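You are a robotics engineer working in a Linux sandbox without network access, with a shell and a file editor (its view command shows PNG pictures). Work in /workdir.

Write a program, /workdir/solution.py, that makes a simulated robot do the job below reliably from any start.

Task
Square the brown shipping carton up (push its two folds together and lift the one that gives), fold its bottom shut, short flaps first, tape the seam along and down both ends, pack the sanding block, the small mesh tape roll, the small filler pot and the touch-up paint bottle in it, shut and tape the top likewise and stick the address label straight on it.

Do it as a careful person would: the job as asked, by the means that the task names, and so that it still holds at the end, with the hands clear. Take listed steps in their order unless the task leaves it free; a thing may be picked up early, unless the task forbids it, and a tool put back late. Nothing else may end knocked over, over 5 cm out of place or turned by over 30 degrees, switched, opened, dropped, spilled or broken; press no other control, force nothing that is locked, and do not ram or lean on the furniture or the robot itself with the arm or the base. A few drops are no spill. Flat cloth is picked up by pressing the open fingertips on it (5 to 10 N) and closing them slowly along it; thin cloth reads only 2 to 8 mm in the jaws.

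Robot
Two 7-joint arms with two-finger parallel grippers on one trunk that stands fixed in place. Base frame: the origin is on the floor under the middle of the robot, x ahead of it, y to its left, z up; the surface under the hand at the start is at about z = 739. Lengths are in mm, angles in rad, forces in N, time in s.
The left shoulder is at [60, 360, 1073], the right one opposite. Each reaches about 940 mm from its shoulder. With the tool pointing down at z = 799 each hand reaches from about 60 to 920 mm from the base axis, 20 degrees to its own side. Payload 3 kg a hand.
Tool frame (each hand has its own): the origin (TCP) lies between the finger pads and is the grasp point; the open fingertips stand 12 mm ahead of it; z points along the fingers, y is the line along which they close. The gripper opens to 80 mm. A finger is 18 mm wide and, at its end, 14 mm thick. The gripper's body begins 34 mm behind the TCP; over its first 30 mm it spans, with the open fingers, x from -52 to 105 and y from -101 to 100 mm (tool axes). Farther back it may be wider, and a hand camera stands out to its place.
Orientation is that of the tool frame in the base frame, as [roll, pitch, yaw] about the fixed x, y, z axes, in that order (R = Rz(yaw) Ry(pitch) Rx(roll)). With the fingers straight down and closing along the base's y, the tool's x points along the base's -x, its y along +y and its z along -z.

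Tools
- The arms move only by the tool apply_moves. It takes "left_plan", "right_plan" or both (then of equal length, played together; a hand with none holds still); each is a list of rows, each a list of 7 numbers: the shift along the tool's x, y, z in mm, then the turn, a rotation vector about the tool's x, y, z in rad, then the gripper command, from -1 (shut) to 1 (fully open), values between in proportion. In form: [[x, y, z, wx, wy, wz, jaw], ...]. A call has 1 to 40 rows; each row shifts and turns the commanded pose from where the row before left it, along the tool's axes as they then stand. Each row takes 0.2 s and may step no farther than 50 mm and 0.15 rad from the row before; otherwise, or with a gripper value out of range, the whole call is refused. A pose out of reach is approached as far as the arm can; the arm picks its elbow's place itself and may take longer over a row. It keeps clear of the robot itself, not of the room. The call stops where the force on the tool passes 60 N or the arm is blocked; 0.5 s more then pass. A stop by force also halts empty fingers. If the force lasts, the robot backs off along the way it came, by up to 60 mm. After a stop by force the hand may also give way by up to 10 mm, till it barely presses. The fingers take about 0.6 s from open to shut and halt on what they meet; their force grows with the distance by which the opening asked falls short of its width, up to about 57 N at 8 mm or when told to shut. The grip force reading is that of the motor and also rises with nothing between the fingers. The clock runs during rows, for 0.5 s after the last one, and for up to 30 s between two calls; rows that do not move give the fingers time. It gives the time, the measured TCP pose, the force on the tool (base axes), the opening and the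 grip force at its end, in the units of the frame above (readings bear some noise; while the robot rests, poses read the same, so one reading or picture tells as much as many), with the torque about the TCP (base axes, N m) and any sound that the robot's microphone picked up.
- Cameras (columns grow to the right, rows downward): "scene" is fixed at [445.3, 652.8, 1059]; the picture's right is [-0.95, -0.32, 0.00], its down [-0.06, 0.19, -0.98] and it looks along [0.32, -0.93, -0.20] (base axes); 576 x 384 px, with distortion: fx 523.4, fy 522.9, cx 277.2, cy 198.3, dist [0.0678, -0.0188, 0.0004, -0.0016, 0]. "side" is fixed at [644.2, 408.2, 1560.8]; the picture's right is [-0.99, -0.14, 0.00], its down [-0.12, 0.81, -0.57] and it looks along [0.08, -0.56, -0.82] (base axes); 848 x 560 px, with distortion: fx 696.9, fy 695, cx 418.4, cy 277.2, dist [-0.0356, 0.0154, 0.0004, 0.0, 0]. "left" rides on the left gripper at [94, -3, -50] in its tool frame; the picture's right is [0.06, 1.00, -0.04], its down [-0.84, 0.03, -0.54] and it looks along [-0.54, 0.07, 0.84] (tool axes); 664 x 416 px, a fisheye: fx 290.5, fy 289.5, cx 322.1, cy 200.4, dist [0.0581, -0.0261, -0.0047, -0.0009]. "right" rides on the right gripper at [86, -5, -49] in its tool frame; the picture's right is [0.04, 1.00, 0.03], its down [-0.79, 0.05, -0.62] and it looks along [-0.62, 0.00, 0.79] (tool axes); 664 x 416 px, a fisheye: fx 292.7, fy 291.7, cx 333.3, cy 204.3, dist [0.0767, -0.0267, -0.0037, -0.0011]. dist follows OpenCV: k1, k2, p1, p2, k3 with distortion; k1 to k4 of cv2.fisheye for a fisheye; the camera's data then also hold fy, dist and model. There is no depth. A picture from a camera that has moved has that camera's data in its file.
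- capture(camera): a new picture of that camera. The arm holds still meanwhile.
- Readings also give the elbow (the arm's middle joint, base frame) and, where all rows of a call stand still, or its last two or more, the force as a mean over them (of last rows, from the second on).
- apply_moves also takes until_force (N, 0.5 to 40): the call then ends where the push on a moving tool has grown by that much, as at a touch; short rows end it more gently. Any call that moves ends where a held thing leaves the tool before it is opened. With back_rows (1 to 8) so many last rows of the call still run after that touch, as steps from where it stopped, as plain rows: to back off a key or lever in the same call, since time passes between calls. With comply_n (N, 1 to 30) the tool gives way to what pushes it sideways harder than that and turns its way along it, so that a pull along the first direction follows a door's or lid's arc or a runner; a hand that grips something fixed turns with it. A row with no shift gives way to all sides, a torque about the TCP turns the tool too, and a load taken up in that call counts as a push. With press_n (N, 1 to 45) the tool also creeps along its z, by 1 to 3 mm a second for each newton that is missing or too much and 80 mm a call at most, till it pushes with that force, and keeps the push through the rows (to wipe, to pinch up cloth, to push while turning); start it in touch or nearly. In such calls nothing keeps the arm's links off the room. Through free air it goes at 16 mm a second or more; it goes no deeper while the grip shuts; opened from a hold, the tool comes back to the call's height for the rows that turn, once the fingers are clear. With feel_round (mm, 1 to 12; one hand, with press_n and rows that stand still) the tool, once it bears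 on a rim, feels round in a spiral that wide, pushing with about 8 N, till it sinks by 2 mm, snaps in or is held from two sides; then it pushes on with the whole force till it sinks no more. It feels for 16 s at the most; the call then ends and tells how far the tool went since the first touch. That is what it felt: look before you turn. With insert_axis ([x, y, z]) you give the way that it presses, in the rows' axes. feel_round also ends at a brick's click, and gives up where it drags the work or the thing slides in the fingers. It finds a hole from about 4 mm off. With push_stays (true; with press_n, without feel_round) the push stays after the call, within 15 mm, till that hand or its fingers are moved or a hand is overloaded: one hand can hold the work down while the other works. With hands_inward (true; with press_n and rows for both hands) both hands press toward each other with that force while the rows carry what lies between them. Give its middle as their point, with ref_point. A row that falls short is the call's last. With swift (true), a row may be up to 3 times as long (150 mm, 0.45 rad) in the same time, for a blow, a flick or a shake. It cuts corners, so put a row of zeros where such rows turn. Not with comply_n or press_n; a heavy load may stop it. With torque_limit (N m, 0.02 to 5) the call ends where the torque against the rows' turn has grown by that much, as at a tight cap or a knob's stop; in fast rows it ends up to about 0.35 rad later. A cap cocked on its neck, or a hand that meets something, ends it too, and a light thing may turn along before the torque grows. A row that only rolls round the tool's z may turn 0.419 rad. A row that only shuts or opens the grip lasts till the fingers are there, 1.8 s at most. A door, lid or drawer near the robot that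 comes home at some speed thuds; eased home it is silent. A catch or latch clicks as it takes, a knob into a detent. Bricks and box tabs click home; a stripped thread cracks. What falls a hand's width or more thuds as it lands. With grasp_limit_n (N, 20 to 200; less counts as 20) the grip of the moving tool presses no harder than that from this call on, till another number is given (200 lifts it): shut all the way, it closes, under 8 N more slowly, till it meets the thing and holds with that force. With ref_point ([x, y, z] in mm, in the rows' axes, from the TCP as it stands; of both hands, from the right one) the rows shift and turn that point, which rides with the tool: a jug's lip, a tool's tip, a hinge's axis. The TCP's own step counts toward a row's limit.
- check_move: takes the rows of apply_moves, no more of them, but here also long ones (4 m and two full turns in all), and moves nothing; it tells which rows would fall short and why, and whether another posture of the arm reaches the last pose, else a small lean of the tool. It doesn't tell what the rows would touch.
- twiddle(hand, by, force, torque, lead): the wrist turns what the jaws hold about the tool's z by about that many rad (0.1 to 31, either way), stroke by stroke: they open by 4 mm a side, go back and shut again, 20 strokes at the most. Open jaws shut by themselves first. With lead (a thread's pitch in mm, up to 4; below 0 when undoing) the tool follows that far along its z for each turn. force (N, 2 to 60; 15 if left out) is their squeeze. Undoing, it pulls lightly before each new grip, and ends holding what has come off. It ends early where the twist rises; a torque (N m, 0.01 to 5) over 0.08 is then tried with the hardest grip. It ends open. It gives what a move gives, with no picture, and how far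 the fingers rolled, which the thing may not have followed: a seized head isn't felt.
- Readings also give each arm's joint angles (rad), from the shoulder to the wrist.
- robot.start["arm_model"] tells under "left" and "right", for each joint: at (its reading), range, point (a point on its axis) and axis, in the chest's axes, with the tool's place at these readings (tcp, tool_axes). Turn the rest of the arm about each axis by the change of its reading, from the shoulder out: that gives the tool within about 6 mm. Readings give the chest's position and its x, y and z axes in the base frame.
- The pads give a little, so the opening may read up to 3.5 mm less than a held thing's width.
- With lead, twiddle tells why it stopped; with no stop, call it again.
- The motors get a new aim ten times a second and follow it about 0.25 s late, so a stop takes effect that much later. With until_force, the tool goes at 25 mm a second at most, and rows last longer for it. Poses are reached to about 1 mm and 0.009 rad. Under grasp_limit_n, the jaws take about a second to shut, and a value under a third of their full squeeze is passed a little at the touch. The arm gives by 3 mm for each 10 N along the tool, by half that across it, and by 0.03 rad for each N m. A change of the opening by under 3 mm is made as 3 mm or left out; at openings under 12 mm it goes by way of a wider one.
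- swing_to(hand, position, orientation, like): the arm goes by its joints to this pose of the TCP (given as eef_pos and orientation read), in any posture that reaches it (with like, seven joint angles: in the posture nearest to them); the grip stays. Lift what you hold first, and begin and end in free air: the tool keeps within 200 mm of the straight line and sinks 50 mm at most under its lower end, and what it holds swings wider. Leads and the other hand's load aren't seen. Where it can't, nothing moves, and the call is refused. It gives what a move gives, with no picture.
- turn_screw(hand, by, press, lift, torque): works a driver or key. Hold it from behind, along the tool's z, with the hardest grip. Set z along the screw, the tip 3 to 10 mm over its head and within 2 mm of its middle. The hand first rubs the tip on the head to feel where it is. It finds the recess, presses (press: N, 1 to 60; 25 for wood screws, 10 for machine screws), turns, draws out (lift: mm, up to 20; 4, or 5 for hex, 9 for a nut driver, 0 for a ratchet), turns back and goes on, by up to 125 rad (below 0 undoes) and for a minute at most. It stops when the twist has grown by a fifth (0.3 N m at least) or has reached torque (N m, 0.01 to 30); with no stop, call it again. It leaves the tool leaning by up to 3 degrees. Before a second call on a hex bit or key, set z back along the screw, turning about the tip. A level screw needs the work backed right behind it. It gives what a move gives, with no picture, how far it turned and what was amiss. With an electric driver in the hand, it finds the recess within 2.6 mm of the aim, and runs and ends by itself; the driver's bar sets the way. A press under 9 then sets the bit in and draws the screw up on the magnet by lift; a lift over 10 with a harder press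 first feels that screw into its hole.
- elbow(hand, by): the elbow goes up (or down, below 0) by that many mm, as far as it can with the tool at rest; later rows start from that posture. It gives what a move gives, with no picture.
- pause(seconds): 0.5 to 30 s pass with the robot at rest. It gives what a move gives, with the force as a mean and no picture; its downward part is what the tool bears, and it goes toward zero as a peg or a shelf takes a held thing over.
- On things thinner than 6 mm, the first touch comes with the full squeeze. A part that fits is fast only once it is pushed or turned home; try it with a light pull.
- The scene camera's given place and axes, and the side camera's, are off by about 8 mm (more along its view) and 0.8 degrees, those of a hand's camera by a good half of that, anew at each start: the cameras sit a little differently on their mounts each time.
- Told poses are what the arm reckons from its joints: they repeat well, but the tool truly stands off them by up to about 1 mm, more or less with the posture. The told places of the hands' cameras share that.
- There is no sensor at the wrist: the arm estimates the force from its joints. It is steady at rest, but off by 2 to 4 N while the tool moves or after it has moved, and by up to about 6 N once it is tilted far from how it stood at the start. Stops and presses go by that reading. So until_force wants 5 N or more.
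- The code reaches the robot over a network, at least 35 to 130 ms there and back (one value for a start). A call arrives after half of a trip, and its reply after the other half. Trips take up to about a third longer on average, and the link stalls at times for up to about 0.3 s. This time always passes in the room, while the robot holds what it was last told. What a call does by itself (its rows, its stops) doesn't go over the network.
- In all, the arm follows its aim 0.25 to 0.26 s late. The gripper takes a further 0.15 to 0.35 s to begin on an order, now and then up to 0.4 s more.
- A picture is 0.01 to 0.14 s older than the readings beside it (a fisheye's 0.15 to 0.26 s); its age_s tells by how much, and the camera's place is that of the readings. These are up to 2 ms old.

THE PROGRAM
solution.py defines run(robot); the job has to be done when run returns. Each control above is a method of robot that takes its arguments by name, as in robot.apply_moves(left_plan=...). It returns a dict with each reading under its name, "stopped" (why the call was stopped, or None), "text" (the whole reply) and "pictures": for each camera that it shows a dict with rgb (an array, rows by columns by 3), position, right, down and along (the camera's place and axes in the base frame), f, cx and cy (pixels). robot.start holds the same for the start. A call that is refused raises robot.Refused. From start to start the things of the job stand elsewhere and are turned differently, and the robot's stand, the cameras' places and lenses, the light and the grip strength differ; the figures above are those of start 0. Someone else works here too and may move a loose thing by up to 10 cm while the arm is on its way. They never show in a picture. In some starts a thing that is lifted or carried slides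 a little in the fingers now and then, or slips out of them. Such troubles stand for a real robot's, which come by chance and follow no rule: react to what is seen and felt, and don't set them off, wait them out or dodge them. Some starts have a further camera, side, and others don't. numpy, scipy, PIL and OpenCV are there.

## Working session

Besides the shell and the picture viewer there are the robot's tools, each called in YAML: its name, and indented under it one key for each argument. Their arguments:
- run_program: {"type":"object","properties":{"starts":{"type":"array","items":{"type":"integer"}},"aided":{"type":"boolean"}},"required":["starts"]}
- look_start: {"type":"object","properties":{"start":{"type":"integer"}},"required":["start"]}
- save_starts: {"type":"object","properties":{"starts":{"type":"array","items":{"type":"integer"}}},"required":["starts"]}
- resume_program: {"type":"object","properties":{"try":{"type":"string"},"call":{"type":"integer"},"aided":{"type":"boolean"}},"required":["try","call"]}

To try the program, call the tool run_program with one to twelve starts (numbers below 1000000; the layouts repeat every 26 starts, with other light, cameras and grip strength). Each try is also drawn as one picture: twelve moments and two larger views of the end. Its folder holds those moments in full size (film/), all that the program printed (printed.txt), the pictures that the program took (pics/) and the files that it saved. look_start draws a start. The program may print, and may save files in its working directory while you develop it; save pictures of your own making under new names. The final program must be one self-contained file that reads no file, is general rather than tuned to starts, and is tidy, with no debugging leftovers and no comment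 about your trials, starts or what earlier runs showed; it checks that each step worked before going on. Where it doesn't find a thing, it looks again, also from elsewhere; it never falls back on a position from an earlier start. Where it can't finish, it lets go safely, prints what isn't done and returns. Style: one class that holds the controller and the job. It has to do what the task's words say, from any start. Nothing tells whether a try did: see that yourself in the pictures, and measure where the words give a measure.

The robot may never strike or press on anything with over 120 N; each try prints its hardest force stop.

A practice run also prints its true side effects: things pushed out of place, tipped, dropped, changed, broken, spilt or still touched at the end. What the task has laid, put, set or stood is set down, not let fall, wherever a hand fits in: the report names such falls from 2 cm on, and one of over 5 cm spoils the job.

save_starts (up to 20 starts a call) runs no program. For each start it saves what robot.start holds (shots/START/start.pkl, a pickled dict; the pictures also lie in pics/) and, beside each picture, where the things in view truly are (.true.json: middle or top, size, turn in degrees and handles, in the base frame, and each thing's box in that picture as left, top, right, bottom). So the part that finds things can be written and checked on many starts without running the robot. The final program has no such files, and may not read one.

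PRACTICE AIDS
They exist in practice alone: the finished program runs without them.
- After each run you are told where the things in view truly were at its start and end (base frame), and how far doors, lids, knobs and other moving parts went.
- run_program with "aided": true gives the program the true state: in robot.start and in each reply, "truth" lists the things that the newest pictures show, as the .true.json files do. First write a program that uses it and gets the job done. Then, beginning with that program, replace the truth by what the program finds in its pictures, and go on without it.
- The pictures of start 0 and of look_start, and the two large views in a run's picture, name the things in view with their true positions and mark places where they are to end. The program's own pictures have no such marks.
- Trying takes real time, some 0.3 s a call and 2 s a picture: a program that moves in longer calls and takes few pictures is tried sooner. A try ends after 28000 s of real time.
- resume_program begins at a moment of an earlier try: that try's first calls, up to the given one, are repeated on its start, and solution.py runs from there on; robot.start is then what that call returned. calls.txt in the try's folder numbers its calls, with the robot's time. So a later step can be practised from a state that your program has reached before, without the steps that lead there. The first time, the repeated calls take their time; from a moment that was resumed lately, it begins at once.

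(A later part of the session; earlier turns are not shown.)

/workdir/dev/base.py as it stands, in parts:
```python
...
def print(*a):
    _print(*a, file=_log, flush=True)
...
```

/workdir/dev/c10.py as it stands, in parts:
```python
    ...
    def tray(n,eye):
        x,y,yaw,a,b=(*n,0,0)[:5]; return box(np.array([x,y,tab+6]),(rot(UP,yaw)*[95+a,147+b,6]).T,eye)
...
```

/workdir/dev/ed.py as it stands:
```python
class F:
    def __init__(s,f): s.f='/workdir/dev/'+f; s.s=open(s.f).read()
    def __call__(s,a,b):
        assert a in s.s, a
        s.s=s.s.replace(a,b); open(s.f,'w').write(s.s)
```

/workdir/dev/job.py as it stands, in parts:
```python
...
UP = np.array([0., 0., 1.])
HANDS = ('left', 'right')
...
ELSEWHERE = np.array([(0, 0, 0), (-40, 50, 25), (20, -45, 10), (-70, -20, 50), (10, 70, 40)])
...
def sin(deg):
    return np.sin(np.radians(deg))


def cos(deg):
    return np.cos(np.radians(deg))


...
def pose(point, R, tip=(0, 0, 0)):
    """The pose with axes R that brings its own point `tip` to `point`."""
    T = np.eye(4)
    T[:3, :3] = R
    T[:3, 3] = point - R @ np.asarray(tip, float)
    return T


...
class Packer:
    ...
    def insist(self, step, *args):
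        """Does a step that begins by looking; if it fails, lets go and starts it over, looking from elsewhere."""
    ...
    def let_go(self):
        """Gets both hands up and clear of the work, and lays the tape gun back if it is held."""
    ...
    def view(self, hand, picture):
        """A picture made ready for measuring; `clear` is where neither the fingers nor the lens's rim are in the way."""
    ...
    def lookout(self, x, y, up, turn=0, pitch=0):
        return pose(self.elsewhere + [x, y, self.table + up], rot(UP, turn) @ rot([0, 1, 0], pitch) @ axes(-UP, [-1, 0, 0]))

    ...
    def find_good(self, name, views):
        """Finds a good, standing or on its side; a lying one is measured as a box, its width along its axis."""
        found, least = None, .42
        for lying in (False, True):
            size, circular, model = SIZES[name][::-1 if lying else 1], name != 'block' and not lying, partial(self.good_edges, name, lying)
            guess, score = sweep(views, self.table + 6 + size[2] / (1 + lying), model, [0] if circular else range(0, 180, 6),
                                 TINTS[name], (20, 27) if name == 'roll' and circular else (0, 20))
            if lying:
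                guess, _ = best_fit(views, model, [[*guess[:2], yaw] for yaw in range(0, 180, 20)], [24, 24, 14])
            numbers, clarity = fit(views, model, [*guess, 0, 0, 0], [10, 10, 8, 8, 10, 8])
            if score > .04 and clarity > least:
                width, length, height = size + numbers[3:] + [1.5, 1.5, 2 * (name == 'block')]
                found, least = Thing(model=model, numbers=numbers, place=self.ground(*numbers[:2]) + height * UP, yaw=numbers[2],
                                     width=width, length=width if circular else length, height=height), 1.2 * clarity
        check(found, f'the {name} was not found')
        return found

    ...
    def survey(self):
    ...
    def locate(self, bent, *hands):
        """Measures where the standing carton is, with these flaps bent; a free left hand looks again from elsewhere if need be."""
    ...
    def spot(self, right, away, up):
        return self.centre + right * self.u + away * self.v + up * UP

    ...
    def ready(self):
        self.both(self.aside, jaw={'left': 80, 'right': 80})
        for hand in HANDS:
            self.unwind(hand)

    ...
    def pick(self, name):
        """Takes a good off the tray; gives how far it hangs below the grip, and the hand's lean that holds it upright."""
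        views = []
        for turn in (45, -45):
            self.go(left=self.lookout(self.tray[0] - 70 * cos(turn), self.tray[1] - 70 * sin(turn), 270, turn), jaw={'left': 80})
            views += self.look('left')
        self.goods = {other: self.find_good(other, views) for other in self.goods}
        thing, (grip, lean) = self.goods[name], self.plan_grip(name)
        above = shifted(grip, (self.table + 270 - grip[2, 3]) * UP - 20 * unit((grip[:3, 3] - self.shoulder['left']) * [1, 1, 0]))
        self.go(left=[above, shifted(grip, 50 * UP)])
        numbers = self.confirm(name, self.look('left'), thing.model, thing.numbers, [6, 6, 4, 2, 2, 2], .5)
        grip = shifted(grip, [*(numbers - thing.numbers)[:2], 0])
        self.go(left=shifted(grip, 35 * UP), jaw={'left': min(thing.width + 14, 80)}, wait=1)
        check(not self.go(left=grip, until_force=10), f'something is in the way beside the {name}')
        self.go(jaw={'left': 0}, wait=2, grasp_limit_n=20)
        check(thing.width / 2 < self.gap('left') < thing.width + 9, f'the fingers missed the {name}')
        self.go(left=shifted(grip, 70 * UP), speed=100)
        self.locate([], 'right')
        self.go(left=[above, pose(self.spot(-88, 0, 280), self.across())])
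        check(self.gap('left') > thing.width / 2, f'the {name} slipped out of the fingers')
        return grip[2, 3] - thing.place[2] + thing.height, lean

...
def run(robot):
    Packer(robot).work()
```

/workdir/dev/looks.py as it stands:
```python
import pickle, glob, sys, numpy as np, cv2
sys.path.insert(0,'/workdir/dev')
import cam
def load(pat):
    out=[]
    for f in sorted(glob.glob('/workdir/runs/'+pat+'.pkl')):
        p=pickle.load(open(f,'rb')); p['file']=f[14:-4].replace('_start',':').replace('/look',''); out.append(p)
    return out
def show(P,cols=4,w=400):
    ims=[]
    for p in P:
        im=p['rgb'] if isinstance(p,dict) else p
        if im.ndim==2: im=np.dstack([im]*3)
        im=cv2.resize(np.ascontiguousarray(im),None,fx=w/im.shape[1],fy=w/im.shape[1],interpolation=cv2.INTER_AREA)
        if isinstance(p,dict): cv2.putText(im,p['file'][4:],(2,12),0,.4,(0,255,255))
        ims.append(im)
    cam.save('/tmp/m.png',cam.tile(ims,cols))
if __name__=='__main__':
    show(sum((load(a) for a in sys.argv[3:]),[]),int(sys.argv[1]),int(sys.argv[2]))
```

View /tmp/m.png

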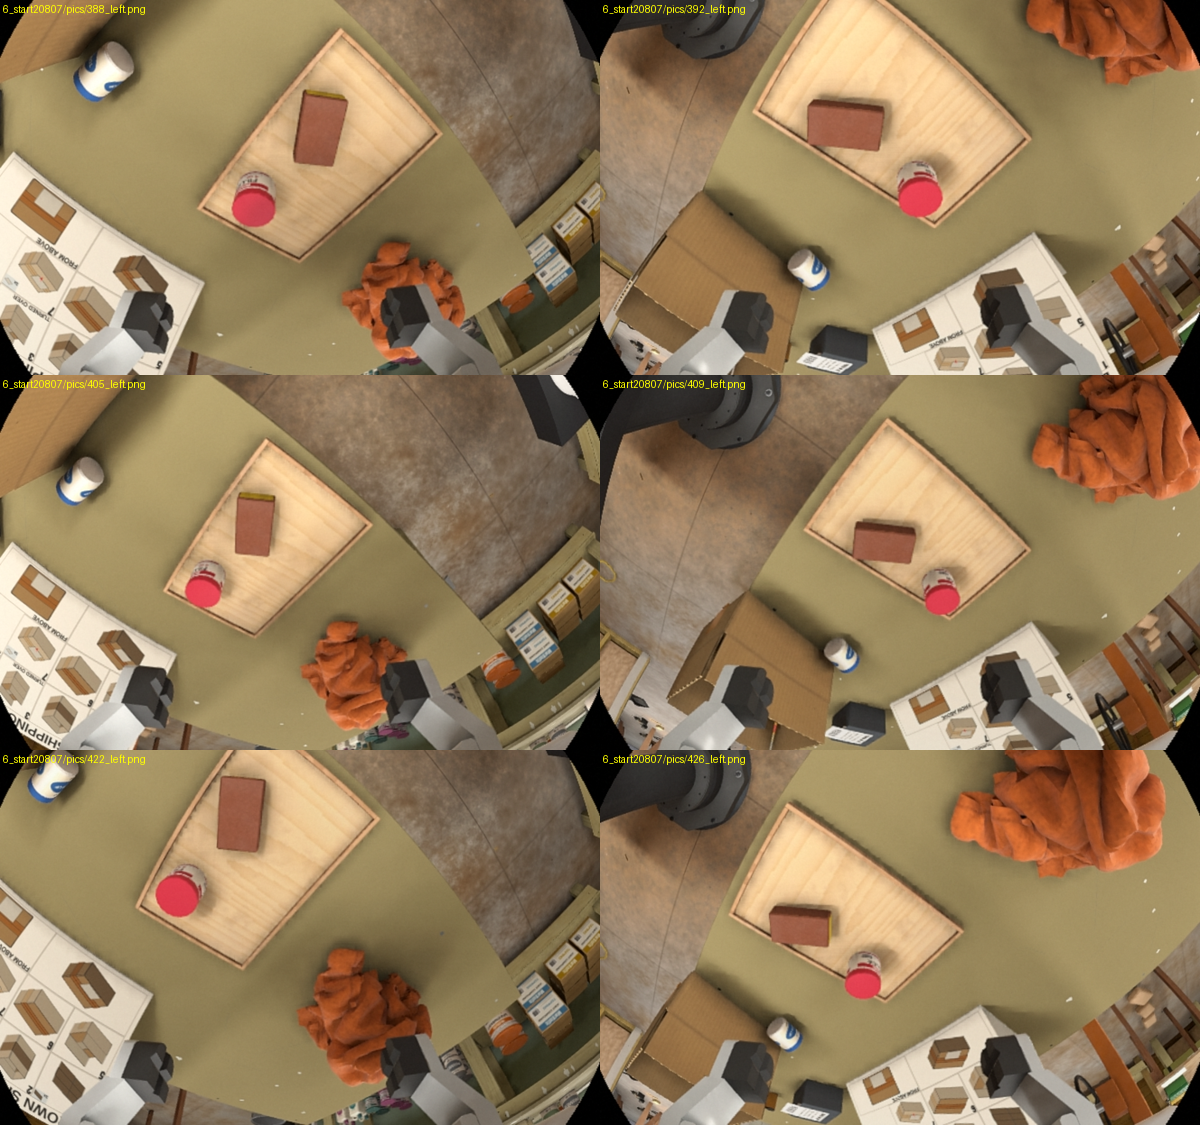

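```bash
cd /workdir && cat dev/data.py; cat mk.py; cat dev/wrap.py; cat runs/086_start20807/pics/388_left.json; ls -d runs/07[45]* 
```

```text
import sys, os; sys.path.insert(0,'/workdir/dev')
from looks import *
from job import *
np.set_printoptions(precision=1,suppress=True,linewidth=200)
class E(Packer):
    def __init__(self, run):
        self.run=run; f='/workdir/runs/%s/mount.npy'%run
        st=pickle.load(open(sorted(glob.glob('/workdir/runs/%s/look_*'%run))[-1],'rb'))['state']
        self.mount=st.get('mount') or dict(zip(HANDS,np.load(f))); self.table=st['table']; self.goods=dict.fromkeys(SIZES)
    def at(self,h): return self.p['tool']
    def gap(self,h): return self.p['gap']
    def get(self,pat,tag=None):
        out=[]
        for self.p in load(self.run+'/look_'+pat):
            if tag in (None,self.p['tag']): out.append(self.view(self.p['hand'],self.p))
        return out
RUNS=['060_start27','060_start29','060_start31','060_start33','060_start34','060_start37','058_start38']
def draw(v,strokes,col=(0,255,255),im=None,z=1):
    if im is None: im=cv2.resize((v.picture['rgb']*(.6+.4*v.clear[...,None])).astype(np.uint8),None,fx=z,fy=z,interpolation=cv2.INTER_CUBIC)
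    for a,b in pixels(v,strokes):
        if np.isfinite([a,b]).all() and abs(a-b).max()<200: cv2.line(im,tuple((((a+.5)*z-.5)*16).astype(int).tolist()),tuple(((((a+b)/2+.5)*z-.5)*16).astype(int).tolist()),col,1,cv2.LINE_AA,4)
    return im
def wrap(a,m=360): return (a+m/2)%m-m/2
#!/usr/bin/env python3
"""mk.py RUN|- FIRST LAST [extra steps]: builds solution.py for steps FIRST..LAST, resuming from RUN's state before FIRST"""
import sys, re, glob, pickle, base64, os
job = open('/workdir/dev/job.py').read(); wrap = open('/workdir/dev/wrap.py').read()
steps = 'take_folds square brace steer stand fold seal turn_over pack fold2 seal2 label'.split()
run, first, last = sys.argv[1:4]
if first.startswith('+'): i = steps.index(first[1:]) + 1
else: i = steps.index(first)
todo = (steps[i:steps.index(last) + 1] if last in steps else [last]) + sys.argv[4:]
todo = os.environ.get('PRE', '').split() + todo
state = ''
if run != '-':
    d = glob.glob('/workdir/runs/%03d_%s' % (int(run.split(':')[0]), 'start' + run.split(':')[1] if ':' in run else '*'))[0]
    raw = open(glob.glob(d + '/**/after_%s.pkl' % os.environ.get('AFTER', steps[i - 1]), recursive=True)[0], 'rb').read()
    state = base64.b64encode(raw).decode()
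    print('resume', os.path.basename(d), 'call', pickle.loads(raw)['n'])
extra = open('/workdir/dev/extra.py').read() if os.path.exists('/workdir/dev/extra.py') else ''
open('/workdir/solution.py', 'w').write(job + wrap.replace('#EXTRA', extra) + '\nSTEPS = %r\nSTATE = %r\n' % (todo, state))
compile(open('/workdir/solution.py').read(), 's', 'exec')

# ======== dev wrapper
import pickle, base64, sys, traceback
_log = open('log.txt', 'w')
np.set_printoptions(precision=1, suppress=True, linewidth=200)
def log(*a):
    print(*a, file=_log, flush=True)
def ints(x): return ','.join('%d' % round(float(a)) for a in x)

KNOWN = ('C', 'carton leaflet', 'label feeder', 'sanding', 'small', 'touch-up', 'address label', 'red tape gun')
class Dev(Packer):
    def __init__(self, robot):
        super().__init__(robot)
        self.n, self.T, self.said = 0, {}, ''
        if STATE: self.__dict__.update(pickle.loads(base64.b64decode(STATE)))
        self.take(robot.start)
        if STATE and 'gun_home' not in self.__dict__: self.gun_home = self.gun

    def take(self, r):
        for t in r.get('truth') or []:
            t['n'] = self.n
            self.T[t['name'].replace('brown shipping carton', 'C')] = t

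    def call(self, name, **a):
        r = super().call(name, **a)
        self.n += 1
        if name == 'check_move':
            if 'every row' not in r['text']: log('  ODD short', ' '.join('%s:%d' % (f.name, f.lineno) for f in traceback.extract_stack()[-6:-4]), r['text'][:130].replace('hand would fall short', '').replace('\n', ' '))
            return r
        self.take(r)
        if name == 'swing_to': self.line('swing', r['stopped'])
        for s in r['text'].split('\n'):
            if s.strip() and not s.startswith(('left', 'right', 'chest', 'time_s', 'scene', 'side', 'stops so far', 'picture', 'taken', 'stopped in', 'hardest')): self.said += ' [' + s[:130] + ']'
        return r

    def F(self): return np.array([self.u, self.v, UP]) if hasattr(self, 'u') else np.eye(3)

    def true(self):
        s = []; T = {k: t for k, t in self.T.items() if t['n'] == self.n}
        if not hasattr(self, 'u'): return ''
        for a, b in (('C', 'C back wall'), ('C left wall', 'C right wall')):
            if a in T and b in T:
                s.append('c=' + ints(self.F() @ ((np.array(T[a]['centre']) + T[b]['centre']) / 2 - self.centre))); break
        else:
            if 'C' in T: s.append('w=' + ints(self.F() @ (np.array(T['C']['centre']) - self.centre)))
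        if 'C' in T: s.append('y%d' % ((T['C']['yaw'] - self.yaw + 45) % 90 - 45) + (' tilt%d' % T['C']['tilt']) * (T['C']['tilt'] != 90))
        for k in ('C left wall', 'C right wall', 'C back wall'):
            if k in T: s.append('th%d' % round(180 - T[k]['now'] if 'back' in k else T[k]['now'])); break
        for e in ('bottom', 'top'):
            now = np.array([self.T[k]['now'] if k in self.T else 0 for k in ('C %s %s flap' % (w, e) for w in ('left', 'right', 'front', 'back'))])
            if abs(now - self.__dict__.setdefault('was', {}).get(e, 0)).max() > 2.5: s.append(e[0] + ':' + ints(now)); self.was[e] = now
        if 'red tape gun' in T and self.roller is not None:
            H = self.at('right'); s.append('gun ' + ints(H[:3, :3].T @ (T['red tape gun']['centre'] - H[:3, 3])))
            s.append('roller ' + ints(self.F() @ (H[:3, 3] + H[:3, :3] @ self.roller - self.centre)))
        for k in ('small filler pot', 'touch-up paint bottle', 'small mesh tape roll', 'sanding block', 'address label', 'touch-up goods board'):
            if k in T:
                now = (ints(self.F() @ (np.array(T[k]['centre']) - self.centre)), T[k]['tilt']); was = self.__dict__.setdefault('was', {}).get(k)
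                if was is not None and np.linalg.norm(np.subtract(was, T[k]['centre'])) > 1.5: s.append('%s %s t%d' % (k.split()[-1], *now) + ' y%d' % (T[k]['yaw'] - self.yaw + 90) * ('label' in k))
                self.was[k] = T[k]['centre']
        return ' '.join(s) if T else ''

    def line(self, tag, stopped, extra=''):
        F = self.F()
        extra += ''.join(' grip%s %d/%d' % (h[0], self.gap(h), self.now[h + '_finger_force']) for h in HANDS if self.now[h + '_finger_force'] > 8 and self.gap(h) > 2 and tag[:4] in ('pick', 'fetc', 'stee'))
        log(self.n, tag, 'L', ints(F @ self.force('left')), 'R', ints(F @ self.force('right')), '|', self.true(), extra, (stopped or '')[15:75], self.said); self.said = ''

    def go(self, left=None, right=None, **k):
        try:
            s = super().go(left, right, **k)
        except RuntimeError:
            self.line('STOP %s:%d' % (sys._getframe(1).f_code.co_name, sys._getframe(1).f_lineno), self.now['stopped']); raise
        extra = ''
        for h, p in zip(HANDS, (left, right)):
            if p is not None:
                p = p[-1] if isinstance(p, list) else p
                far, ang = apart(self.at(h), p)
                if (far > 12 or ang > .07) and 'until_force' not in k: extra += ' MISS %s %s %.2f q %s' % (h, ints(self.F() @ (self.at(h) - p)[:3, 3]), ang, np.array(self.now[h + '_joint angles']))
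        if extra: extra += '\n      ' + ' '.join(x for x in self.now['text'].split('\n') if not x.startswith(('left_', 'right_', 'chest', 'time_s')))[:330]
        f = sys._getframe(1)
        while f.f_code.co_name in ('both', '<lambda>', 'move'): f = f.f_back
        self.line('%s:%d' % (f.f_code.co_name, f.f_lineno), self.now['stopped'], extra)
        return s

    def look(self, *hands):
        V = super().look(*hands)
        f = sys._getframe(1)
        while f.f_code.co_name in ('locate', 'labelled'): f = f.f_back
        for h, v in zip(hands, V):
            pickle.dump(dict(v.picture, hand=h, tag=f.f_code.co_name, step=self.step, tool=self.at(h), gap=self.gap(h), T=self.T, n=self.n, state={k: self.__dict__.get(k) for k in ('centre', 'yaw', 'table', 'site', 'rim', 'mount')}), open('look_%03d_%s_%s.pkl' % (self.n, self.step, h), 'wb'))
        return V

    def truly(self, name):
        k = {'flat carton': 'C', 'tape gun': 'red tape gun', 'label': 'address label', 'tray': 'touch-up goods board', 'block': 'sanding block', 'roll': 'small mesh tape roll', 'pot': 'small filler pot', 'bottle': 'touch-up paint bottle'}.get(name)
        if k not in self.T: return None
        t = self.T[k]
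        return np.r_[(t['centre'] + rot(UP, t['yaw']) @ {'flat carton': [85, 0, 0], 'tape gun': [37, 9, 0]}.get(name, [0, 0, 0]))[:2], t['yaw'] + 90 * (name in ('flat carton', 'label'))]

    def told(self, how, name, job):
        n = None
        try:
            n = job(); return n
        finally:
            t = self.truly(name); d = FITS[-1][0].copy() if t is None else FITS[-1][0][:3] - t; d[2] = (d[2] + 90) % 180 - 90
            d[2] *= name not in ('roll', 'pot', 'bottle')
            odd = n is None or t is not None and (np.hypot(*d[:2]) > (12 if name == 'tray' else 4.5) or abs(d[2]) > 2)
            log('  ODD' if odd else '  see', how, name, d, 'q%.2f' % FITS[-1][1], 's%.2f' % SWEEPS[-1][1] if how == 'find' else '')

    def find_good(self, name, views):
        g = super().find_good(name, views); d = g.place[:2] - self.truly(name)[:2]
        log('  ODD' if np.hypot(*d) > 5 or g.model.args[1] else '  see', 'good', name, d, 'lying' * g.model.args[1], 'q%.2f/%.2f s%.2f/%.2f' % (FITS[-2][1], FITS[-1][1], SWEEPS[-2][1], SWEEPS[-1][1]))
        return g

    def find(self, name, *a): return self.told('find', name, lambda: Packer.find(self, name, *a))
    def confirm(self, name, *a): return self.told('confirm', name, lambda: Packer.confirm(self, name, *a))

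    def locate(self, *a):
        try:
            return super().locate(*a)
        finally:
            t = self.true(); m = re.match(r'c=(-?\d+),(-?\d+)', t)
            log('  ODD carton' if FITS[-1][1] < .45 or m and np.hypot(int(m[1]), int(m[2])) > 4.5 else '  see carton', sys._getframe(1).f_code.co_name, a[1:], t[:24], 'q%.2f' % FITS[-1][1])

    def touch(self, hand, T):
        level = super().touch(hand, T)
        log('  see touch %s %.1f' % (hand, level), 'err %.1f' % (self.table + level - self.T['C']['foot_top_z'][0] - .5) if 'C' in self.T else '')
        return level

    def tape_tint(self, view, away, up):
        x = super().tape_tint(view, away, up)
        if up == -30:
            t = [Packer.tape_tint(self, view, away, -d) for d in (14, 30, 48)]
            log('  ODD leg' if min(t) < .2 else '  leg', away, '%.2f %.2f %.2f' % tuple(t))
        return x

    def let_go(self):
        log('LET GO', str(sys.exc_info()[1])[:200])
        self.setbacks = getattr(self, 'setbacks', 0) + 1
        if self.setbacks > 6: raise KeyError('too many setbacks')
        super().let_go()
#EXTRA

FITS, SWEEPS, _fit, _sweep = [], [], fit, sweep
def fit(*a): FITS.append(_fit(*a)); return FITS[-1]
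def sweep(*a): SWEEPS.append(_sweep(*a)); return SWEEPS[-1]

def run(robot):
    d = Dev(robot)
    for s in STEPS:
        log('==', s, 't=%d' % d.now['time_s'])
        d.step = s; step = getattr(d, s.rstrip('2'))
        try:
            d.insist(step) if s.rstrip('2') in ('take_folds', 'seal', 'label') else step()
        except RuntimeError as e:
            log('TROUBLE', e); print('TROUBLE', s, e); break
        except Exception:
            log('\n'.join(x[:160] for x in traceback.format_exc().split('\n') if '^^' not in x and '~~' not in x and 'robot_link' not in x)[-700:]); print('CRASH', s); break
        [g.__dict__.pop('model', None) for g in [*d.goods.values(), *d.packed.values()]]
        pickle.dump({k: v for k, v in d.__dict__.items() if k not in ('robot', 'now')}, open('after_%s.pkl' % s, 'wb'))
{"position": [597.2, 121.8, 1064.4], "right": [-0.712, 0.7003, 0.0533], "down": [0.6097, 0.5786, 0.5418], "along": [0.3485, 0.4183, -0.8388], "f": 303.1, "cx": 329.7, "cy": 209.0, "fy": 302.0, "dist": [0.0827, -0.0238, -0.0023, 0.0001], "model": "fisheye", "age_s": 0.173}runs/074_start59
runs/075_start59
```

```bash
cd /workdir && cat > dev/plain.py <<'EOF'
"""Views from the pictures of an unaided run."""
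import sys, glob, json, os; sys.path.insert(0, '/workdir/dev')
from job import *
from data import draw
np.set_printoptions(precision=1, suppress=True, linewidth=200)
class U(Packer):
    def __init__(self, run):
        self.dir = '/workdir/runs/%s/pics/' % run
        self.names = sorted((os.path.basename(p)[:-4] for p in glob.glob(self.dir + '*.png') if '000_' not in p), key=lambda p: int(p.split('_')[0]))
        self.mount = {h: np.zeros(6) for h in HANDS}; self.table = 739.; self.elsewhere = ELSEWHERE[0]
        self.rel = {h: np.linalg.inv(self.cam(self.pic(n))) @ self.lookout(*at) for h, n, at in zip(HANDS, self.names, ((520, 250, 280), (520, -450, 280)))}
        self.queue = list(self.names)
    def pic(self, n): return dict(json.load(open(self.dir + n + '.json')), rgb=cv2.imread(self.dir + n + '.png')[..., ::-1].copy())
    def cam(self, p): return pose(np.array(p['position']), np.column_stack([p[k] for k in ('right', 'down', 'along')]))
    def at(self, h): return self.cam(self.p) @ self.rel[h]
    def gap(self, h): return 80
    def go(self, *a, **k): pass
    def get(self, n):
        self.p = self.pic(n); return self.view(n.split('_')[1], self.p)
    def look(self, *hands): return [self.get(self.queue.pop(0)) for _ in hands]
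EOF
cat > /tmp/t1.py <<'EOF'
import sys; sys.path.insert(0,'/workdir/dev')
from plain import *
import job
e=U('086_start20807'); e.survey(); print(e.table, e.tray)
_s,_f=job.sweep,job.fit
def sw(*a): r=_s(*a); print('   sweep',r[0],'%.3f'%r[1]); return r
def ft(*a):
    r=_f(*a)
    if len(r[0])==6: print('   fit',r[0],'%.2f'%r[1])
    return r
job.sweep,job.fit=sw,ft
for a,b in ((372,376),(388,392),(405,409),(422,426)):
    V=[e.get('%d_left'%n) for n in (a,b)]
    try: print(e.find_good('bottle',V).place)
    except RuntimeError as x: print(x)
EOF
python3 /tmp/t1.py; ls runs/074_start59 runs/075_start59 | grep look | tr '\n' ' '; grep -h lying runs/07[45]*/log.txt runs/08[123]*/log.txt
```

```text
740.9422192871571 [687.8 274.7  96.5  -1.3   1.4]
   sweep [np.int64(741), np.int64(40), 0] 0.007
   fit [747.4  42.1  -0.1   4.5   1.5   3.4] 0.14
   sweep [np.int64(765), np.int64(10), 96] 0.013
   fit [761.8  -2.4 161.   -6.3   5.3  -0.1] 1.21
the bottle was not found
   sweep [np.int64(744), np.int64(16), 0] 0.012
   fit [750.5   6.6  -3.1   8.1  -1.6   1. ] 0.15
   sweep [np.int64(762), np.int64(1), 162] 0.028
   fit [761.6  -1.7 162.1  -6.3   5.3  -0.1] 1.29
the bottle was not found
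   sweep [np.int64(753), np.int64(10), 0] 0.010
   fit [757.9   2.6   1.6  -7.1  -1.1  -2. ] 0.27
   sweep [np.int64(765), np.int64(-2), 162] 0.013
   fit [762.4  -2.4 161.4  -6.3   5.3  -0.1] 1.25
the bottle was not found
   sweep [np.int64(756), np.int64(43), 0] 0.004
   fit [753.2  46.9  -2.    1.8   1.5   7.8] 0.18
   sweep [np.int64(756), np.int64(22), 168] 0.010
   fit [763.1  -1.9 -16.2  -4.1   2.   -0.3] 1.13
the bottle was not found
look_243_pack_left.pkl look_243_pack_right.pkl look_247_pack_left.pkl look_251_pack_left.pkl look_255_pack_left.pkl look_265_pack_right.pkl look_285_pack_left.pkl look_289_pack_left.pkl look_293_pack_left.pkl look_305_pack_left.pkl look_309_pack_left.pkl look_313_pack_left.pkl look_323_pack_right.pkl look_339_pack_left.pkl look_343_pack_left.pkl look_347_pack_left.pkl look_359_pack_left.pkl look_363_pack_left.pkl look_367_pack_left.pkl look_377_pack_right.pkl look_397_pack_left.pkl look_401_pack_left.pkl look_413_pack_left.pkl look_417_pack_left.pkl look_429_pack_left.pkl look_433_pack_left.pkl look_437_pack_left.pkl look_243_pack_left.pkl look_243_pack_right.pkl look_247_pack_left.pkl look_251_pack_left.pkl look_255_pack_left.pkl look_265_pack_right.pkl look_285_pack_left.pkl look_289_pack_left.pkl look_293_pack_left.pkl look_303_pack_right.pkl look_319_pack_left.pkl look_323_pack_left.pkl look_327_pack_left.pkl look_339_pack_left.pkl look_343_pack_left.pkl look_347_pack_left.pkl look_357_pack_right.pkl look_377_pack_left.pkl look_381_pack_left.pkl look_385_pack_left.pkl look_395_pack_right.pkl look_411_pack_left.pkl look_415_pack_left.pkl look_419_pack_left.pkl look_429_pack_right.pkl look_449_pack_left.pkl look_453_pack_left.pkl look_457_pack_left.pkl look_467_pack_right.pkl look_483_pack_left.pkl look_487_pack_left.pkl look_491_pack_left.pkl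 look_501_pack_right.pkl look_521_pack_left.pkl look_525_pack_left.pkl look_529_pack_left.pkl look_539_pack_right.pkl look_557_fold2_left.pkl look_557_fold2_right.pkl look_569_fold2_left.pkl look_583_seal2_right.pkl look_587_seal2_right.pkl look_595_seal2_right.pkl look_613_seal2_right.pkl look_617_seal2_right.pkl look_621_seal2_right.pkl   ODD good roll [-1.5  0.9] lying q0.65/0.96 s0.21/0.17
  ODD good bottle [-21.5   8.3] lying q0.18/0.56 s0.10/0.11
  ODD good roll [0.9 0.2] lying q1.02/1.03 s0.20/0.17
  ODD good bottle [0.7 0.2] lying q0.95/1.39 s0.07/0.18
  ODD good pot [ 1.4 -0. ] lying q0.87/1.34 s0.14/0.13
```

```bash
cd /workdir/dev && PYTHONPATH=. python3 - <<'EOF'
from ed import F
rep=F('job.py')
rep("""            if score > .04 and clarity > least:
""","""            if score > (.004 if lying and clarity > .8 else .04) and clarity > least:
""")
rep('''        """Finds a good, standing or on its side; a lying one is measured as a box, its width along its axis."""''',
    '''        """Finds a good, standing or lying; a lying one shows less of its colour, and is measured as a box, its width along its axis."""''')
rep('''        """Takes a good off the tray; gives how far it hangs below the grip, and the hand's lean that holds it upright."""
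        views = []
        for turn in (45, -45):
            self.go(left=self.lookout(self.tray[0] - 70 * cos(turn), self.tray[1] - 70 * sin(turn), 270, turn), jaw={'left': 80})
''','''        """Takes a good off the tray or the bench; gives how far it hangs below the grip, and the hand's lean that holds it upright."""
        views, places = [], [(self.tray, 45), (self.tray, -45), (self.spot(-150, 60, 0), -45), (self.spot(-200, -60, 0), 0)]
        for (x, y, *_), turn in places[:4 if self.elsewhere.any() else 2]:
            self.go(left=self.lookout(x - 70 * cos(turn), y - 70 * sin(turn), 270, turn), jaw={'left': 80})
''')
EOF
cat > extra.py <<'EOF'
    def pick(self, name):
        self.holding = name
        return super().pick(name)

    def follow(self, track, options):
        f = sys._getframe(3)
        dropped = self.__dict__.setdefault('dropped', [])
        if f.f_code.co_name == 'pick' and self.jaw['left'] == 0 and abs(track[-1]['left'][2, 3] - self.table - 280) < .1 and self.holding not in dropped:
            dropped.append(self.holding); self.setbacks = 0
            k = int(np.random.default_rng(int(self.now['time_s'] * 10)).integers(2, len(track)))
            super().follow(track[:k], options)
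            self.jaw['left'] = min(80, self.gap('left') + 12)
            super().follow(track[k - 1:k] * 5, options)
            print('drop', self.holding, k, len(track))
            raise RuntimeError('test drop')
        return super().follow(track, options)

    def pack(self):
        self.ready()
        self.locate([], *HANDS)
        for berth in (('roll', -1, -34, -20), ('bottle', -1, 21, 7), ('pot', 1, -3, 0), ('block', 1, -3, 0)):
            try:
                self.insist(self.stow, *berth)
            except RuntimeError as e:
                print('GAVE UP', berth[0], e); self.let_go(); self.packed[berth[0]] = self.goods.pop(berth[0], None) or self.packed[berth[0]]
EOF
cd .. && ./mk.py - take_folds pack
```

```text
(no output)
```

run_program:
  starts: [20807,24,31211,18206]
  aided: true

```text
start 20807: the program ran to its end; ended at 752 s after 646 calls; force stops 0; side effects: owner block was dropped, not set down; sanding block was let fall 24 cm into its place; picture: runs/087_start20807/film.png
truly, at the start (base frame, mm): brown shipping carton middle [716.0, -37.0, 740.0], turned -80.0 degrees; sanding block middle [647.0, 234.0, 759.0], turned 127.0 degrees; brown shipping carton inside top [672.0, -44.0, 827.0], turned -80.0 degrees; small mesh tape roll middle [752.0, 323.0, 768.0], turned -20.0 degrees; small filler pot middle [765.0, 240.0, 773.0], turned 167.0 degrees; touch-up paint bottle middle [612.0, 323.0, 774.0], turned 98.0 degrees; address label middle [955.0, -223.0, 814.0], turned -77.0 degrees; brown shipping carton back bottom flap middle [652.0, -220.0, 750.0], turned to 0.0 degrees (shut 90.0, open 0.0); brown shipping carton right bottom flap middle [662.0, -254.0, 743.0], turned to -0.0 degrees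 (shut 90.0, open 0.0); brown shipping carton front bottom flap middle [623.0, -53.0, 740.0], turned to 0.0 degrees (shut 90.0, open 0.0); brown shipping carton left bottom flap middle [621.0, -17.0, 747.0], turned to 0.0 degrees (shut 90.0, open 0.0); brown shipping carton back wall middle [745.0, -204.0, 750.0], turned to 178.0 degrees (shut 90.0, open 0.0); brown shipping carton left wall middle [710.0, -2.0, 747.0], turned to 2.0 degrees (shut 90.0, open 0.0); touch-up goods board middle [690.0, 279.0, 745.0], turned -84.0 degrees; brown shipping carton back top flap middle [837.0, -188.0, 750.0], turned to 0.0 degrees (shut 90.0, open 0.0); red tape gun middle [797.0, -442.0, 768.0], turned 61.0 degrees
truly, at the end (base frame, mm): brown shipping carton middle [660.0, -39.0, 791.0], turned -11.0 degrees; sanding block middle [639.0, 166.0, 763.0], turned 161.0 degrees; brown shipping carton inside top [644.0, -124.0, 746.0], turned -11.0 degrees; small mesh tape roll middle [582.0, -144.0, 769.0], turned -54.0 degrees; small filler pot middle [651.0, -102.0, 770.0], turned 30.0 degrees; touch-up paint bottle middle [665.0, -160.0, 774.0], turned 68.0 degrees; address label middle [955.0, -223.0, 814.0], turned -77.0 degrees; brown shipping carton back top flap middle [633.0, -209.0, 885.0], turned to 1.4 degrees (shut 90.0, open 0.0); brown shipping carton front top flap middle [660.0, -39.0, 885.0], turned to 0.1 degrees (shut 90.0, open 0.0); brown shipping carton left top flap middle [527.0, -101.0, 881.0], turned to 0.1 degrees (shut 90.0, open 0.0); brown shipping carton back wall middle [633.0, -210.0, 791.0], turned to 92.3 degrees (shut 90.0, open 0.0); touch-up goods board middle [690.0, 279.0, 745.0], turned -84.0 degrees; brown shipping carton left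 wall middle [527.0, -101.0, 791.0], turned to 87.7 degrees (shut 90.0, open 0.0); brown shipping carton right top flap middle [766.0, -148.0, 881.0], turned to 0.3 degrees (shut 90.0, open 0.0); brown shipping carton back bottom flap middle [642.0, -168.0, 741.0], turned to 90.2 degrees (shut 90.0, open 0.0); brown shipping carton left bottom flap middle [570.0, -108.0, 744.0], turned to 89.9 degrees (shut 90.0, open 0.0)
truly, parts that move: brown shipping carton back bottom flap turns from 90 (shut) to 0 (open) degrees: 0 at the start, -0.3 to 90.3 on the way, 90.2 at the end; brown shipping carton right bottom flap turns from 90 (shut) to 0 (open) degrees: -0 at the start, -0 to 92.8 on the way, 89.9 at the end; brown shipping carton front bottom flap turns from 90 (shut) to 0 (open) degrees: 0 at the start, -8.3 to 90.3 on the way, 90.2 at the end; brown shipping carton left bottom flap turns from 90 (shut) to 0 (open) degrees: 0 at the start, 0 to 98.4 on the way, 89.9 at the end; brown shipping carton back wall turns from 90 (shut) to 0 (open) degrees: 178 at the start, 89.6 to 178 on the way, 92.3 at the end; brown shipping carton left wall turns from 90 (shut) to 0 (open) degrees: 2 at the start, 2 to 90.4 on the way, 87.7 at the end; brown shipping carton back top flap turns from 90 (shut) to 0 (open) degrees: 0 at the start, -0.7 to 4 on the way, 1.4 at the end; brown shipping carton left top flap turns from 90 (shut) to 0 (open) degrees: 0 at the start, 0 to 0.1 on the way, 0.1 at the end
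Trying again: the roll is not where it was.
drop roll 10 12
Trying again: test drop.
drop bottle 4 11
Trying again: test drop.
drop pot 10 11
Trying again: test drop.
drop block 8 20
Trying again: test drop.
Trying again: the block is not where it was.
Trying again: the block is not where it was.
Trying again: the block is not where it was.
GAVE UP block the block is not where it was

start 24: the program ran to its end; ended at 819 s after 738 calls; force stops 1, the hardest at 69 N; side effects: owner filler on the floor; owner filler was dropped, not set down; owner block was dropped, not set down; owner paint was dropped, not set down; sanding block was let fall 24 cm into its place; touch-up paint bottle was let fall 22 cm into its place; picture: runs/087_start24/film.png
truly, at the start (base frame, mm): brown shipping carton middle [699.0, 90.0, 739.0], turned -80.0 degrees; sanding block middle [580.0, 487.0, 755.0], turned 1.0 degrees; brown shipping carton inside top [655.0, 82.0, 826.0], turned -80.0 degrees; small mesh tape roll middle [683.0, 489.0, 766.0], turned 54.0 degrees; small filler pot middle [616.0, 309.0, 770.0], turned 131.0 degrees; touch-up paint bottle middle [713.0, 340.0, 774.0], turned -151.0 degrees; address label middle [904.0, -85.0, 812.0], turned -82.0 degrees; brown shipping carton back bottom flap middle [636.0, -94.0, 749.0], turned to 0.0 degrees (shut 90.0, open 0.0); brown shipping carton right bottom flap middle [646.0, -128.0, 742.0], turned to -0.0 degrees (shut 90.0, open 0.0); touch-up goods board middle [647.0, 422.0, 743.0], turned -165.0 degrees; brown shipping carton front bottom flap middle [607.0, 73.0, 739.0], turned to 0.0 degrees (shut 90.0, open 0.0); brown shipping carton left bottom flap middle [605.0,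 109.0, 746.0], turned to 0.0 degrees (shut 90.0, open 0.0); brown shipping carton back wall middle [729.0, -78.0, 749.0], turned to 178.0 degrees (shut 90.0, open 0.0); brown shipping carton right wall middle [735.0, -112.0, 742.0], turned to 2.0 degrees (shut 90.0, open 0.0); brown shipping carton left wall middle [693.0, 124.0, 746.0], turned to 2.0 degrees (shut 90.0, open 0.0); brown shipping carton back top flap middle [821.0, -61.0, 749.0], turned to 0.0 degrees (shut 90.0, open 0.0)
truly, at the end (base frame, mm): brown shipping carton middle [656.0, 14.0, 789.0], turned -9.0 degrees; sanding block middle [633.0, 92.0, 750.0], turned 63.0 degrees; brown shipping carton inside top [643.0, -72.0, 745.0], turned -9.0 degrees; small mesh tape roll middle [592.0, -88.0, 773.0], turned 86.0 degrees; small filler pot middle [338.0, 287.0, 24.0], turned -162.0 degrees; touch-up paint bottle middle [565.0, 141.0, 768.0], turned -93.0 degrees; address label middle [904.0, -85.0, 812.0], turned -82.0 degrees; brown shipping carton front top flap middle [656.0, 13.0, 883.0], turned to 1.3 degrees (shut 90.0, open 0.0); brown shipping carton left top flap middle [526.0, -54.0, 879.0], turned to 0.3 degrees (shut 90.0, open 0.0); brown shipping carton back top flap middle [636.0, -158.0, 883.0], turned to 1.3 degrees (shut 90.0, open 0.0); brown shipping carton right top flap middle [766.0, -91.0, 879.0], turned to 0.5 degrees (shut 90.0, open 0.0); brown shipping carton left wall middle [526.0, -54.0, 789.0], turned to 87.7 degrees (shut 90.0, open 0.0); brown shipping carton front bottom flap middle [649.0, -29.0, 739.0], turned to 90.2 degrees (shut 90.0, open 0.0); brown shipping carton back wall middle [636.0, -159.0, 789.0], turned to 92.3 degrees (shut 90.0, open 0.0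); brown shipping carton right wall middle [766.0, -91.0, 789.0], turned to 87.7 degrees (shut 90.0, open 0.0); brown shipping carton left bottom flap middle [568.0, -59.0, 743.0], turned to 89.9 degrees (shut 90.0, open 0.0)
truly, parts that move: brown shipping carton back bottom flap turns from 90 (shut) to 0 (open) degrees: 0 at the start, -0.1 to 90.3 on the way, 90.2 at the end; brown shipping carton right bottom flap turns from 90 (shut) to 0 (open) degrees: -0 at the start, -0 to 92.7 on the way, 89.9 at the end; brown shipping carton front bottom flap turns from 90 (shut) to 0 (open) degrees: 0 at the start, -3.9 to 90.3 on the way, 90.2 at the end; brown shipping carton left bottom flap turns from 90 (shut) to 0 (open) degrees: 0 at the start, 0 to 95.6 on the way, 89.9 at the end; brown shipping carton back wall turns from 90 (shut) to 0 (open) degrees: 178 at the start, 89.7 to 178 on the way, 92.3 at the end; brown shipping carton right wall turns from 90 (shut) to 0 (open) degrees: 2 at the start, 2 to 89.6 on the way, 87.7 at the end; brown shipping carton left wall turns from 90 (shut) to 0 (open) degrees: 2 at the start, 2 to 90.3 on the way, 87.7 at the end; brown shipping carton back top flap turns from 90 (shut) to 0 (open) degrees: 0 at the start, -0.1 to 5 on the way, 1.3 at the end
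drop roll 13 14
Trying again: test drop.
drop bottle 8 10
Trying again: test drop.
Trying again: the bottle was not found.
Trying again: the bottle was not found.
Trying again: the bottle was not found.
GAVE UP bottle the bottle was not found
drop pot 6 11
Trying again: test drop.
Trying again: the pot was not found.
Trying again: the pot is not where it was.
Trying again: the pot was not found.
GAVE UP pot the pot is not where it was
drop block 12 14
Trying again: test drop.
Trying again: the fingers missed the block.
Trying again: stopped in row 10 (left hand): the force on the tool passed its limit at 69 N (the readings are from after the stop); the commanded pose is now the measured one.
Trying again: the block is not where it was.
GAVE UP block the block is not where it was

start 31211: the program ran to its end; ended at 836 s after 717 calls; force stops 4, the hardest at 142 N; side effects: owner block was dropped, not set down; sanding block was let fall 26 cm into its place; picture: runs/087_start31211/film.png
truly, at the start (base frame, mm): brown shipping carton middle [745.0, -183.0, 748.0], turned -131.0 degrees; sanding block middle [700.0, 80.0, 764.0], turned 71.0 degrees; brown shipping carton inside top [711.0, -154.0, 835.0], turned -131.0 degrees; small mesh tape roll middle [849.0, 84.0, 775.0], turned 29.0 degrees; small filler pot middle [739.0, 138.0, 778.0], turned -75.0 degrees; touch-up paint bottle middle [822.0, 8.0, 785.0], turned 43.0 degrees; address label middle [867.0, -389.0, 821.0], turned -104.0 degrees; brown shipping carton right bottom flap middle [543.0, -279.0, 751.0], turned to -0.0 degrees (shut 90.0, open 0.0); brown shipping carton back bottom flap middle [563.0, -249.0, 758.0], turned to 0.0 degrees (shut 90.0, open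 0.0); brown shipping carton back wall middle [633.0, -311.0, 758.0], turned to 178.0 degrees (shut 90.0, open 0.0); brown shipping carton back top flap middle [704.0, -373.0, 758.0], turned to 0.0 degrees (shut 90.0, open 0.0); brown shipping carton front bottom flap middle [674.0, -121.0, 748.0], turned to 0.0 degrees (shut 90.0, open 0.0); red tape gun middle [634.0, -577.0, 775.0], turned -32.0 degrees; touch-up goods board middle [777.0, 78.0, 752.0], turned -122.0 degrees; brown shipping carton left bottom flap middle [700.0, -97.0, 755.0], turned to 0.0 degrees (shut 90.0, open 0.0); brown shipping carton left wall middle [768.0, -156.0, 755.0], turned to 2.0 degrees (shut 90.0, open 0.0)
truly, at the end (base frame, mm): brown shipping carton middle [650.0, -63.0, 799.0], turned -12.0 degrees; sanding block middle [658.0, -2.0, 759.0], turned 77.0 degrees; brown shipping carton inside top [633.0, -148.0, 754.0], turned -12.0 degrees; small mesh tape roll middle [585.0, -165.0, 776.0], turned -4.0 degrees; small filler pot middle [637.0, -116.0, 776.0], turned 65.0 degrees; touch-up paint bottle middle [661.0, -180.0, 774.0], turned 80.0 degrees; address label middle [867.0, -389.0, 821.0], turned -104.0 degrees; brown shipping carton back top flap middle [622.0, -233.0, 893.0], turned to 1.3 degrees (shut 90.0, open 0.0); brown shipping carton front top flap middle [650.0, -64.0, 893.0], turned to 1.4 degrees (shut 90.0, open 0.0); brown shipping carton left top flap middle [517.0, -124.0, 889.0], turned to 0.1 degrees (shut 90.0, open 0.0); brown shipping carton back wall middle [622.0, -234.0, 799.0], turned to 92.3 degrees (shut 90.0, open 0.0); touch-up goods board middle [777.0, 78.0, 752.0], turned -122.0 degrees; brown shipping carton right top flap middle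 [757.0, -173.0, 889.0], turned to -1.3 degrees (shut 90.0, open 0.0); brown shipping carton left wall middle [517.0, -124.0, 799.0], turned to 87.7 degrees (shut 90.0, open 0.0); brown shipping carton back bottom flap middle [631.0, -192.0, 748.0], turned to 90.1 degrees (shut 90.0, open 0.0); brown shipping carton front bottom flap middle [642.0, -105.0, 748.0], turned to 90.1 degrees (shut 90.0, open 0.0)
truly, parts that move: brown shipping carton right bottom flap turns from 90 (shut) to 0 (open) degrees: -0 at the start, -0 to 93.1 on the way, 89.8 at the end; brown shipping carton back bottom flap turns from 90 (shut) to 0 (open) degrees: 0 at the start, 0 to 90.3 on the way, 90.1 at the end; brown shipping carton back wall turns from 90 (shut) to 0 (open) degrees: 178 at the start, 89.9 to 178 on the way, 92.3 at the end; brown shipping carton back top flap turns from 90 (shut) to 0 (open) degrees: 0 at the start, -0.3 to 4.6 on the way, 1.3 at the end; brown shipping carton front bottom flap turns from 90 (shut) to 0 (open) degrees: 0 at the start, -4.4 to 90.3 on the way, 90.1 at the end; brown shipping carton left bottom flap turns from 90 (shut) to 0 (open) degrees: 0 at the start, 0 to 96.1 on the way, 89.8 at the end; brown shipping carton left wall turns from 90 (shut) to 0 (open) degrees: 2 at the start, 2 to 90.1 on the way, 87.7 at the end; brown shipping carton right wall turns from 90 (shut) to 0 (open) degrees: 2 at the start, 2 to 90.1 on the way, 87.7 at the end
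drop roll 4 11
Trying again: test drop.
Trying again: stopped in row 4 (left hand): the held thing left the tool; the commanded pose is now the measured one.
drop bottle 8 11
Trying again: test drop.
drop pot 11 14
Trying again: test drop.
Trying again: stopped in row 4 (left hand): the held thing left the tool; the commanded pose is now the measured one.
drop block 6 7
Trying again: test drop.
Trying again: stopped in row 8 (left hand): the force on the tool passed its limit at 101 N (the readings are from after the stop); the commanded pose is now the measured one.
Trying again: stopped in row 7 (left hand): the force on the tool passed its limit at 98 N (the readings are from after the stop); the commanded pose is now the measured one.
Trying again: stopped in row 8 (left hand): the force on the tool passed its limit at 142 N (the readings are from after the stop); the commanded pose is now the measured one.
GAVE UP block stopped in row 8 (left hand): the force on the tool passed its limit at 90 N (the readings are from after the stop); the commanded pose is now the measured one

start 18206: the program ran to its end; ended at 821 s after 775 calls; force stops 1, the hardest at 89 N; side effects: owner tape on the floor; owner tape was dropped, not set down; owner block was dropped, not set down; owner filler was dropped, not set down; sanding block was let fall 25 cm into its place; picture: runs/087_start18206/film.png
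truly, at the start (base frame, mm): brown shipping carton middle [676.0, -104.0, 739.0], turned -101.0 degrees; sanding block middle [842.0, 218.0, 756.0], turned 83.0 degrees; brown shipping carton inside top [632.0, -95.0, 826.0], turned -101.0 degrees; small mesh tape roll middle [678.0, 199.0, 768.0], turned -121.0 degrees; small filler pot middle [697.0, 124.0, 771.0], turned 7.0 degrees; touch-up paint bottle middle [853.0, 130.0, 772.0], turned 34.0 degrees; address label middle [888.0, -326.0, 812.0], turned -108.0 degrees; brown shipping carton back bottom flap middle [552.0, -253.0, 749.0], turned to 0.0 degrees (shut 90.0, open 0.0); brown shipping carton right bottom flap middle [550.0, -288.0, 742.0], turned to -0.0 degrees (shut 90.0, open 0.0); brown shipping carton back wall middle [644.0, -271.0, 749.0], turned to 178.0 degrees (shut 90.0, open 0.0); touch-up goods board middle [777.0, 174.0, 743.0], turned 101.0 degrees; brown shipping carton front bottom flap middle [584.0, -86.0, 739.0], turned to 0.0 degrees (shut 90.0, open 0.0); brown shipping carton back top flap middle [737.0, -288.0, 749.0], turned to 0.0 degrees (shut 90.0, open 0.0); brown shipping carton left bottom flap middle [594.0, -52.0, 746.0], turned to 0.0 degrees (shut 90.0, open 0.0); brown shipping carton left wall middle [683.0, -69.0, 746.0], turned to 2.0 degrees (shut 90.0, open 0.0); brown shipping carton front top flap middle [768.0, -121.0, 739.0], turned to 0.0 degrees (shut 90.0, open 0.0)
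truly, at the end (base frame, mm): brown shipping carton middle [661.0, -112.0, 790.0], turned -9.0 degrees; sanding block middle [677.0, -64.0, 750.0], turned 80.0 degrees; brown shipping carton inside top [648.0, -197.0, 745.0], turned -9.0 degrees; small mesh tape roll middle [-69.0, 1393.0, 27.0], turned -76.0 degrees; small filler pot middle [776.0, 157.0, 773.0], turned -78.0 degrees; touch-up paint bottle middle [672.0, -165.0, 768.0], turned 78.0 degrees; address label middle [888.0, -326.0, 812.0], turned -108.0 degrees; brown shipping carton back top flap middle [641.0, -284.0, 883.0], turned to 0.4 degrees (shut 90.0, open 0.0); brown shipping carton left top flap middle [531.0, -180.0, 880.0], turned to 0.1 degrees (shut 90.0, open 0.0); brown shipping carton front top flap middle [659.0, -122.0, 882.0], turned to 13.3 degrees (shut 90.0, open 0.0); brown shipping carton back wall middle [641.0, -284.0, 790.0], turned to 92.3 degrees (shut 90.0, open 0.0); brown shipping carton left wall middle [531.0, -180.0, 790.0], turned to 87.7 degrees (shut 90.0, open 0.0); brown shipping carton right top flap middle [771.0, -216.0, 880.0], turned to 0.3 degrees (shut 90.0, open 0.0); brown shipping carton left bottom flap middle [574.0, -185.0, 743.0], turned to 89.8 degrees (shut 90.0, open 0.0); brown shipping carton back bottom flap middle [648.0, -242.0, 739.0], turned to 90.0 degrees (shut 90.0, open 0.0); touch-up goods board middle [777.0, 173.0, 743.0], turned 101.0 degrees
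truly, parts that move: brown shipping carton back bottom flap turns from 90 (shut) to 0 (open) degrees: 0 at the start, -0.1 to 90.3 on the way, 90 at the end; brown shipping carton right bottom flap turns from 90 (shut) to 0 (open) degrees: -0 at the start, -0 to 93.7 on the way, 89.8 at the end; brown shipping carton back wall turns from 90 (shut) to 0 (open) degrees: 178 at the start, 90.1 to 178 on the way, 92.3 at the end; brown shipping carton front bottom flap turns from 90 (shut) to 0 (open) degrees: 0 at the start, -4.1 to 90.4 on the way, 90 at the end; brown shipping carton back top flap turns from 90 (shut) to 0 (open) degrees: 0 at the start, 0 to 4.1 on the way, 0.4 at the end; brown shipping carton left bottom flap turns from 90 (shut) to 0 (open) degrees: 0 at the start, 0 to 96.8 on the way, 89.8 at the end; brown shipping carton left wall turns from 90 (shut) to 0 (open) degrees: 2 at the start, 2 to 89.9 on the way, 87.7 at the end; brown shipping carton front top flap turns from 90 (shut) to 0 (open) degrees: 0 at the start, 0 to 15.5 on the way, 13.3 at the end
drop roll 8 10
Trying again: test drop.
Trying again: the roll was not found.
Trying again: the roll was not found.
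Trying again: the roll was not found.
GAVE UP roll the roll was not found
drop bottle 8 9
Trying again: test drop.
drop pot 5 10
Trying again: test drop.
Trying again: the pot is not where it was.
Trying again: the pot is not where it was.
Trying again: the pot is not where it was.
GAVE UP pot the pot is not where it was
drop block 10 11
Trying again: test drop.
Trying again: stopped in row 9 (left hand): the force on the tool passed its limit at 89 N (the readings are from after the stop); the commanded pose is now the measured one.
Trying again: the fingers missed the block.
Trying again: the fingers missed the block.
GAVE UP block a pose is out of reach
```

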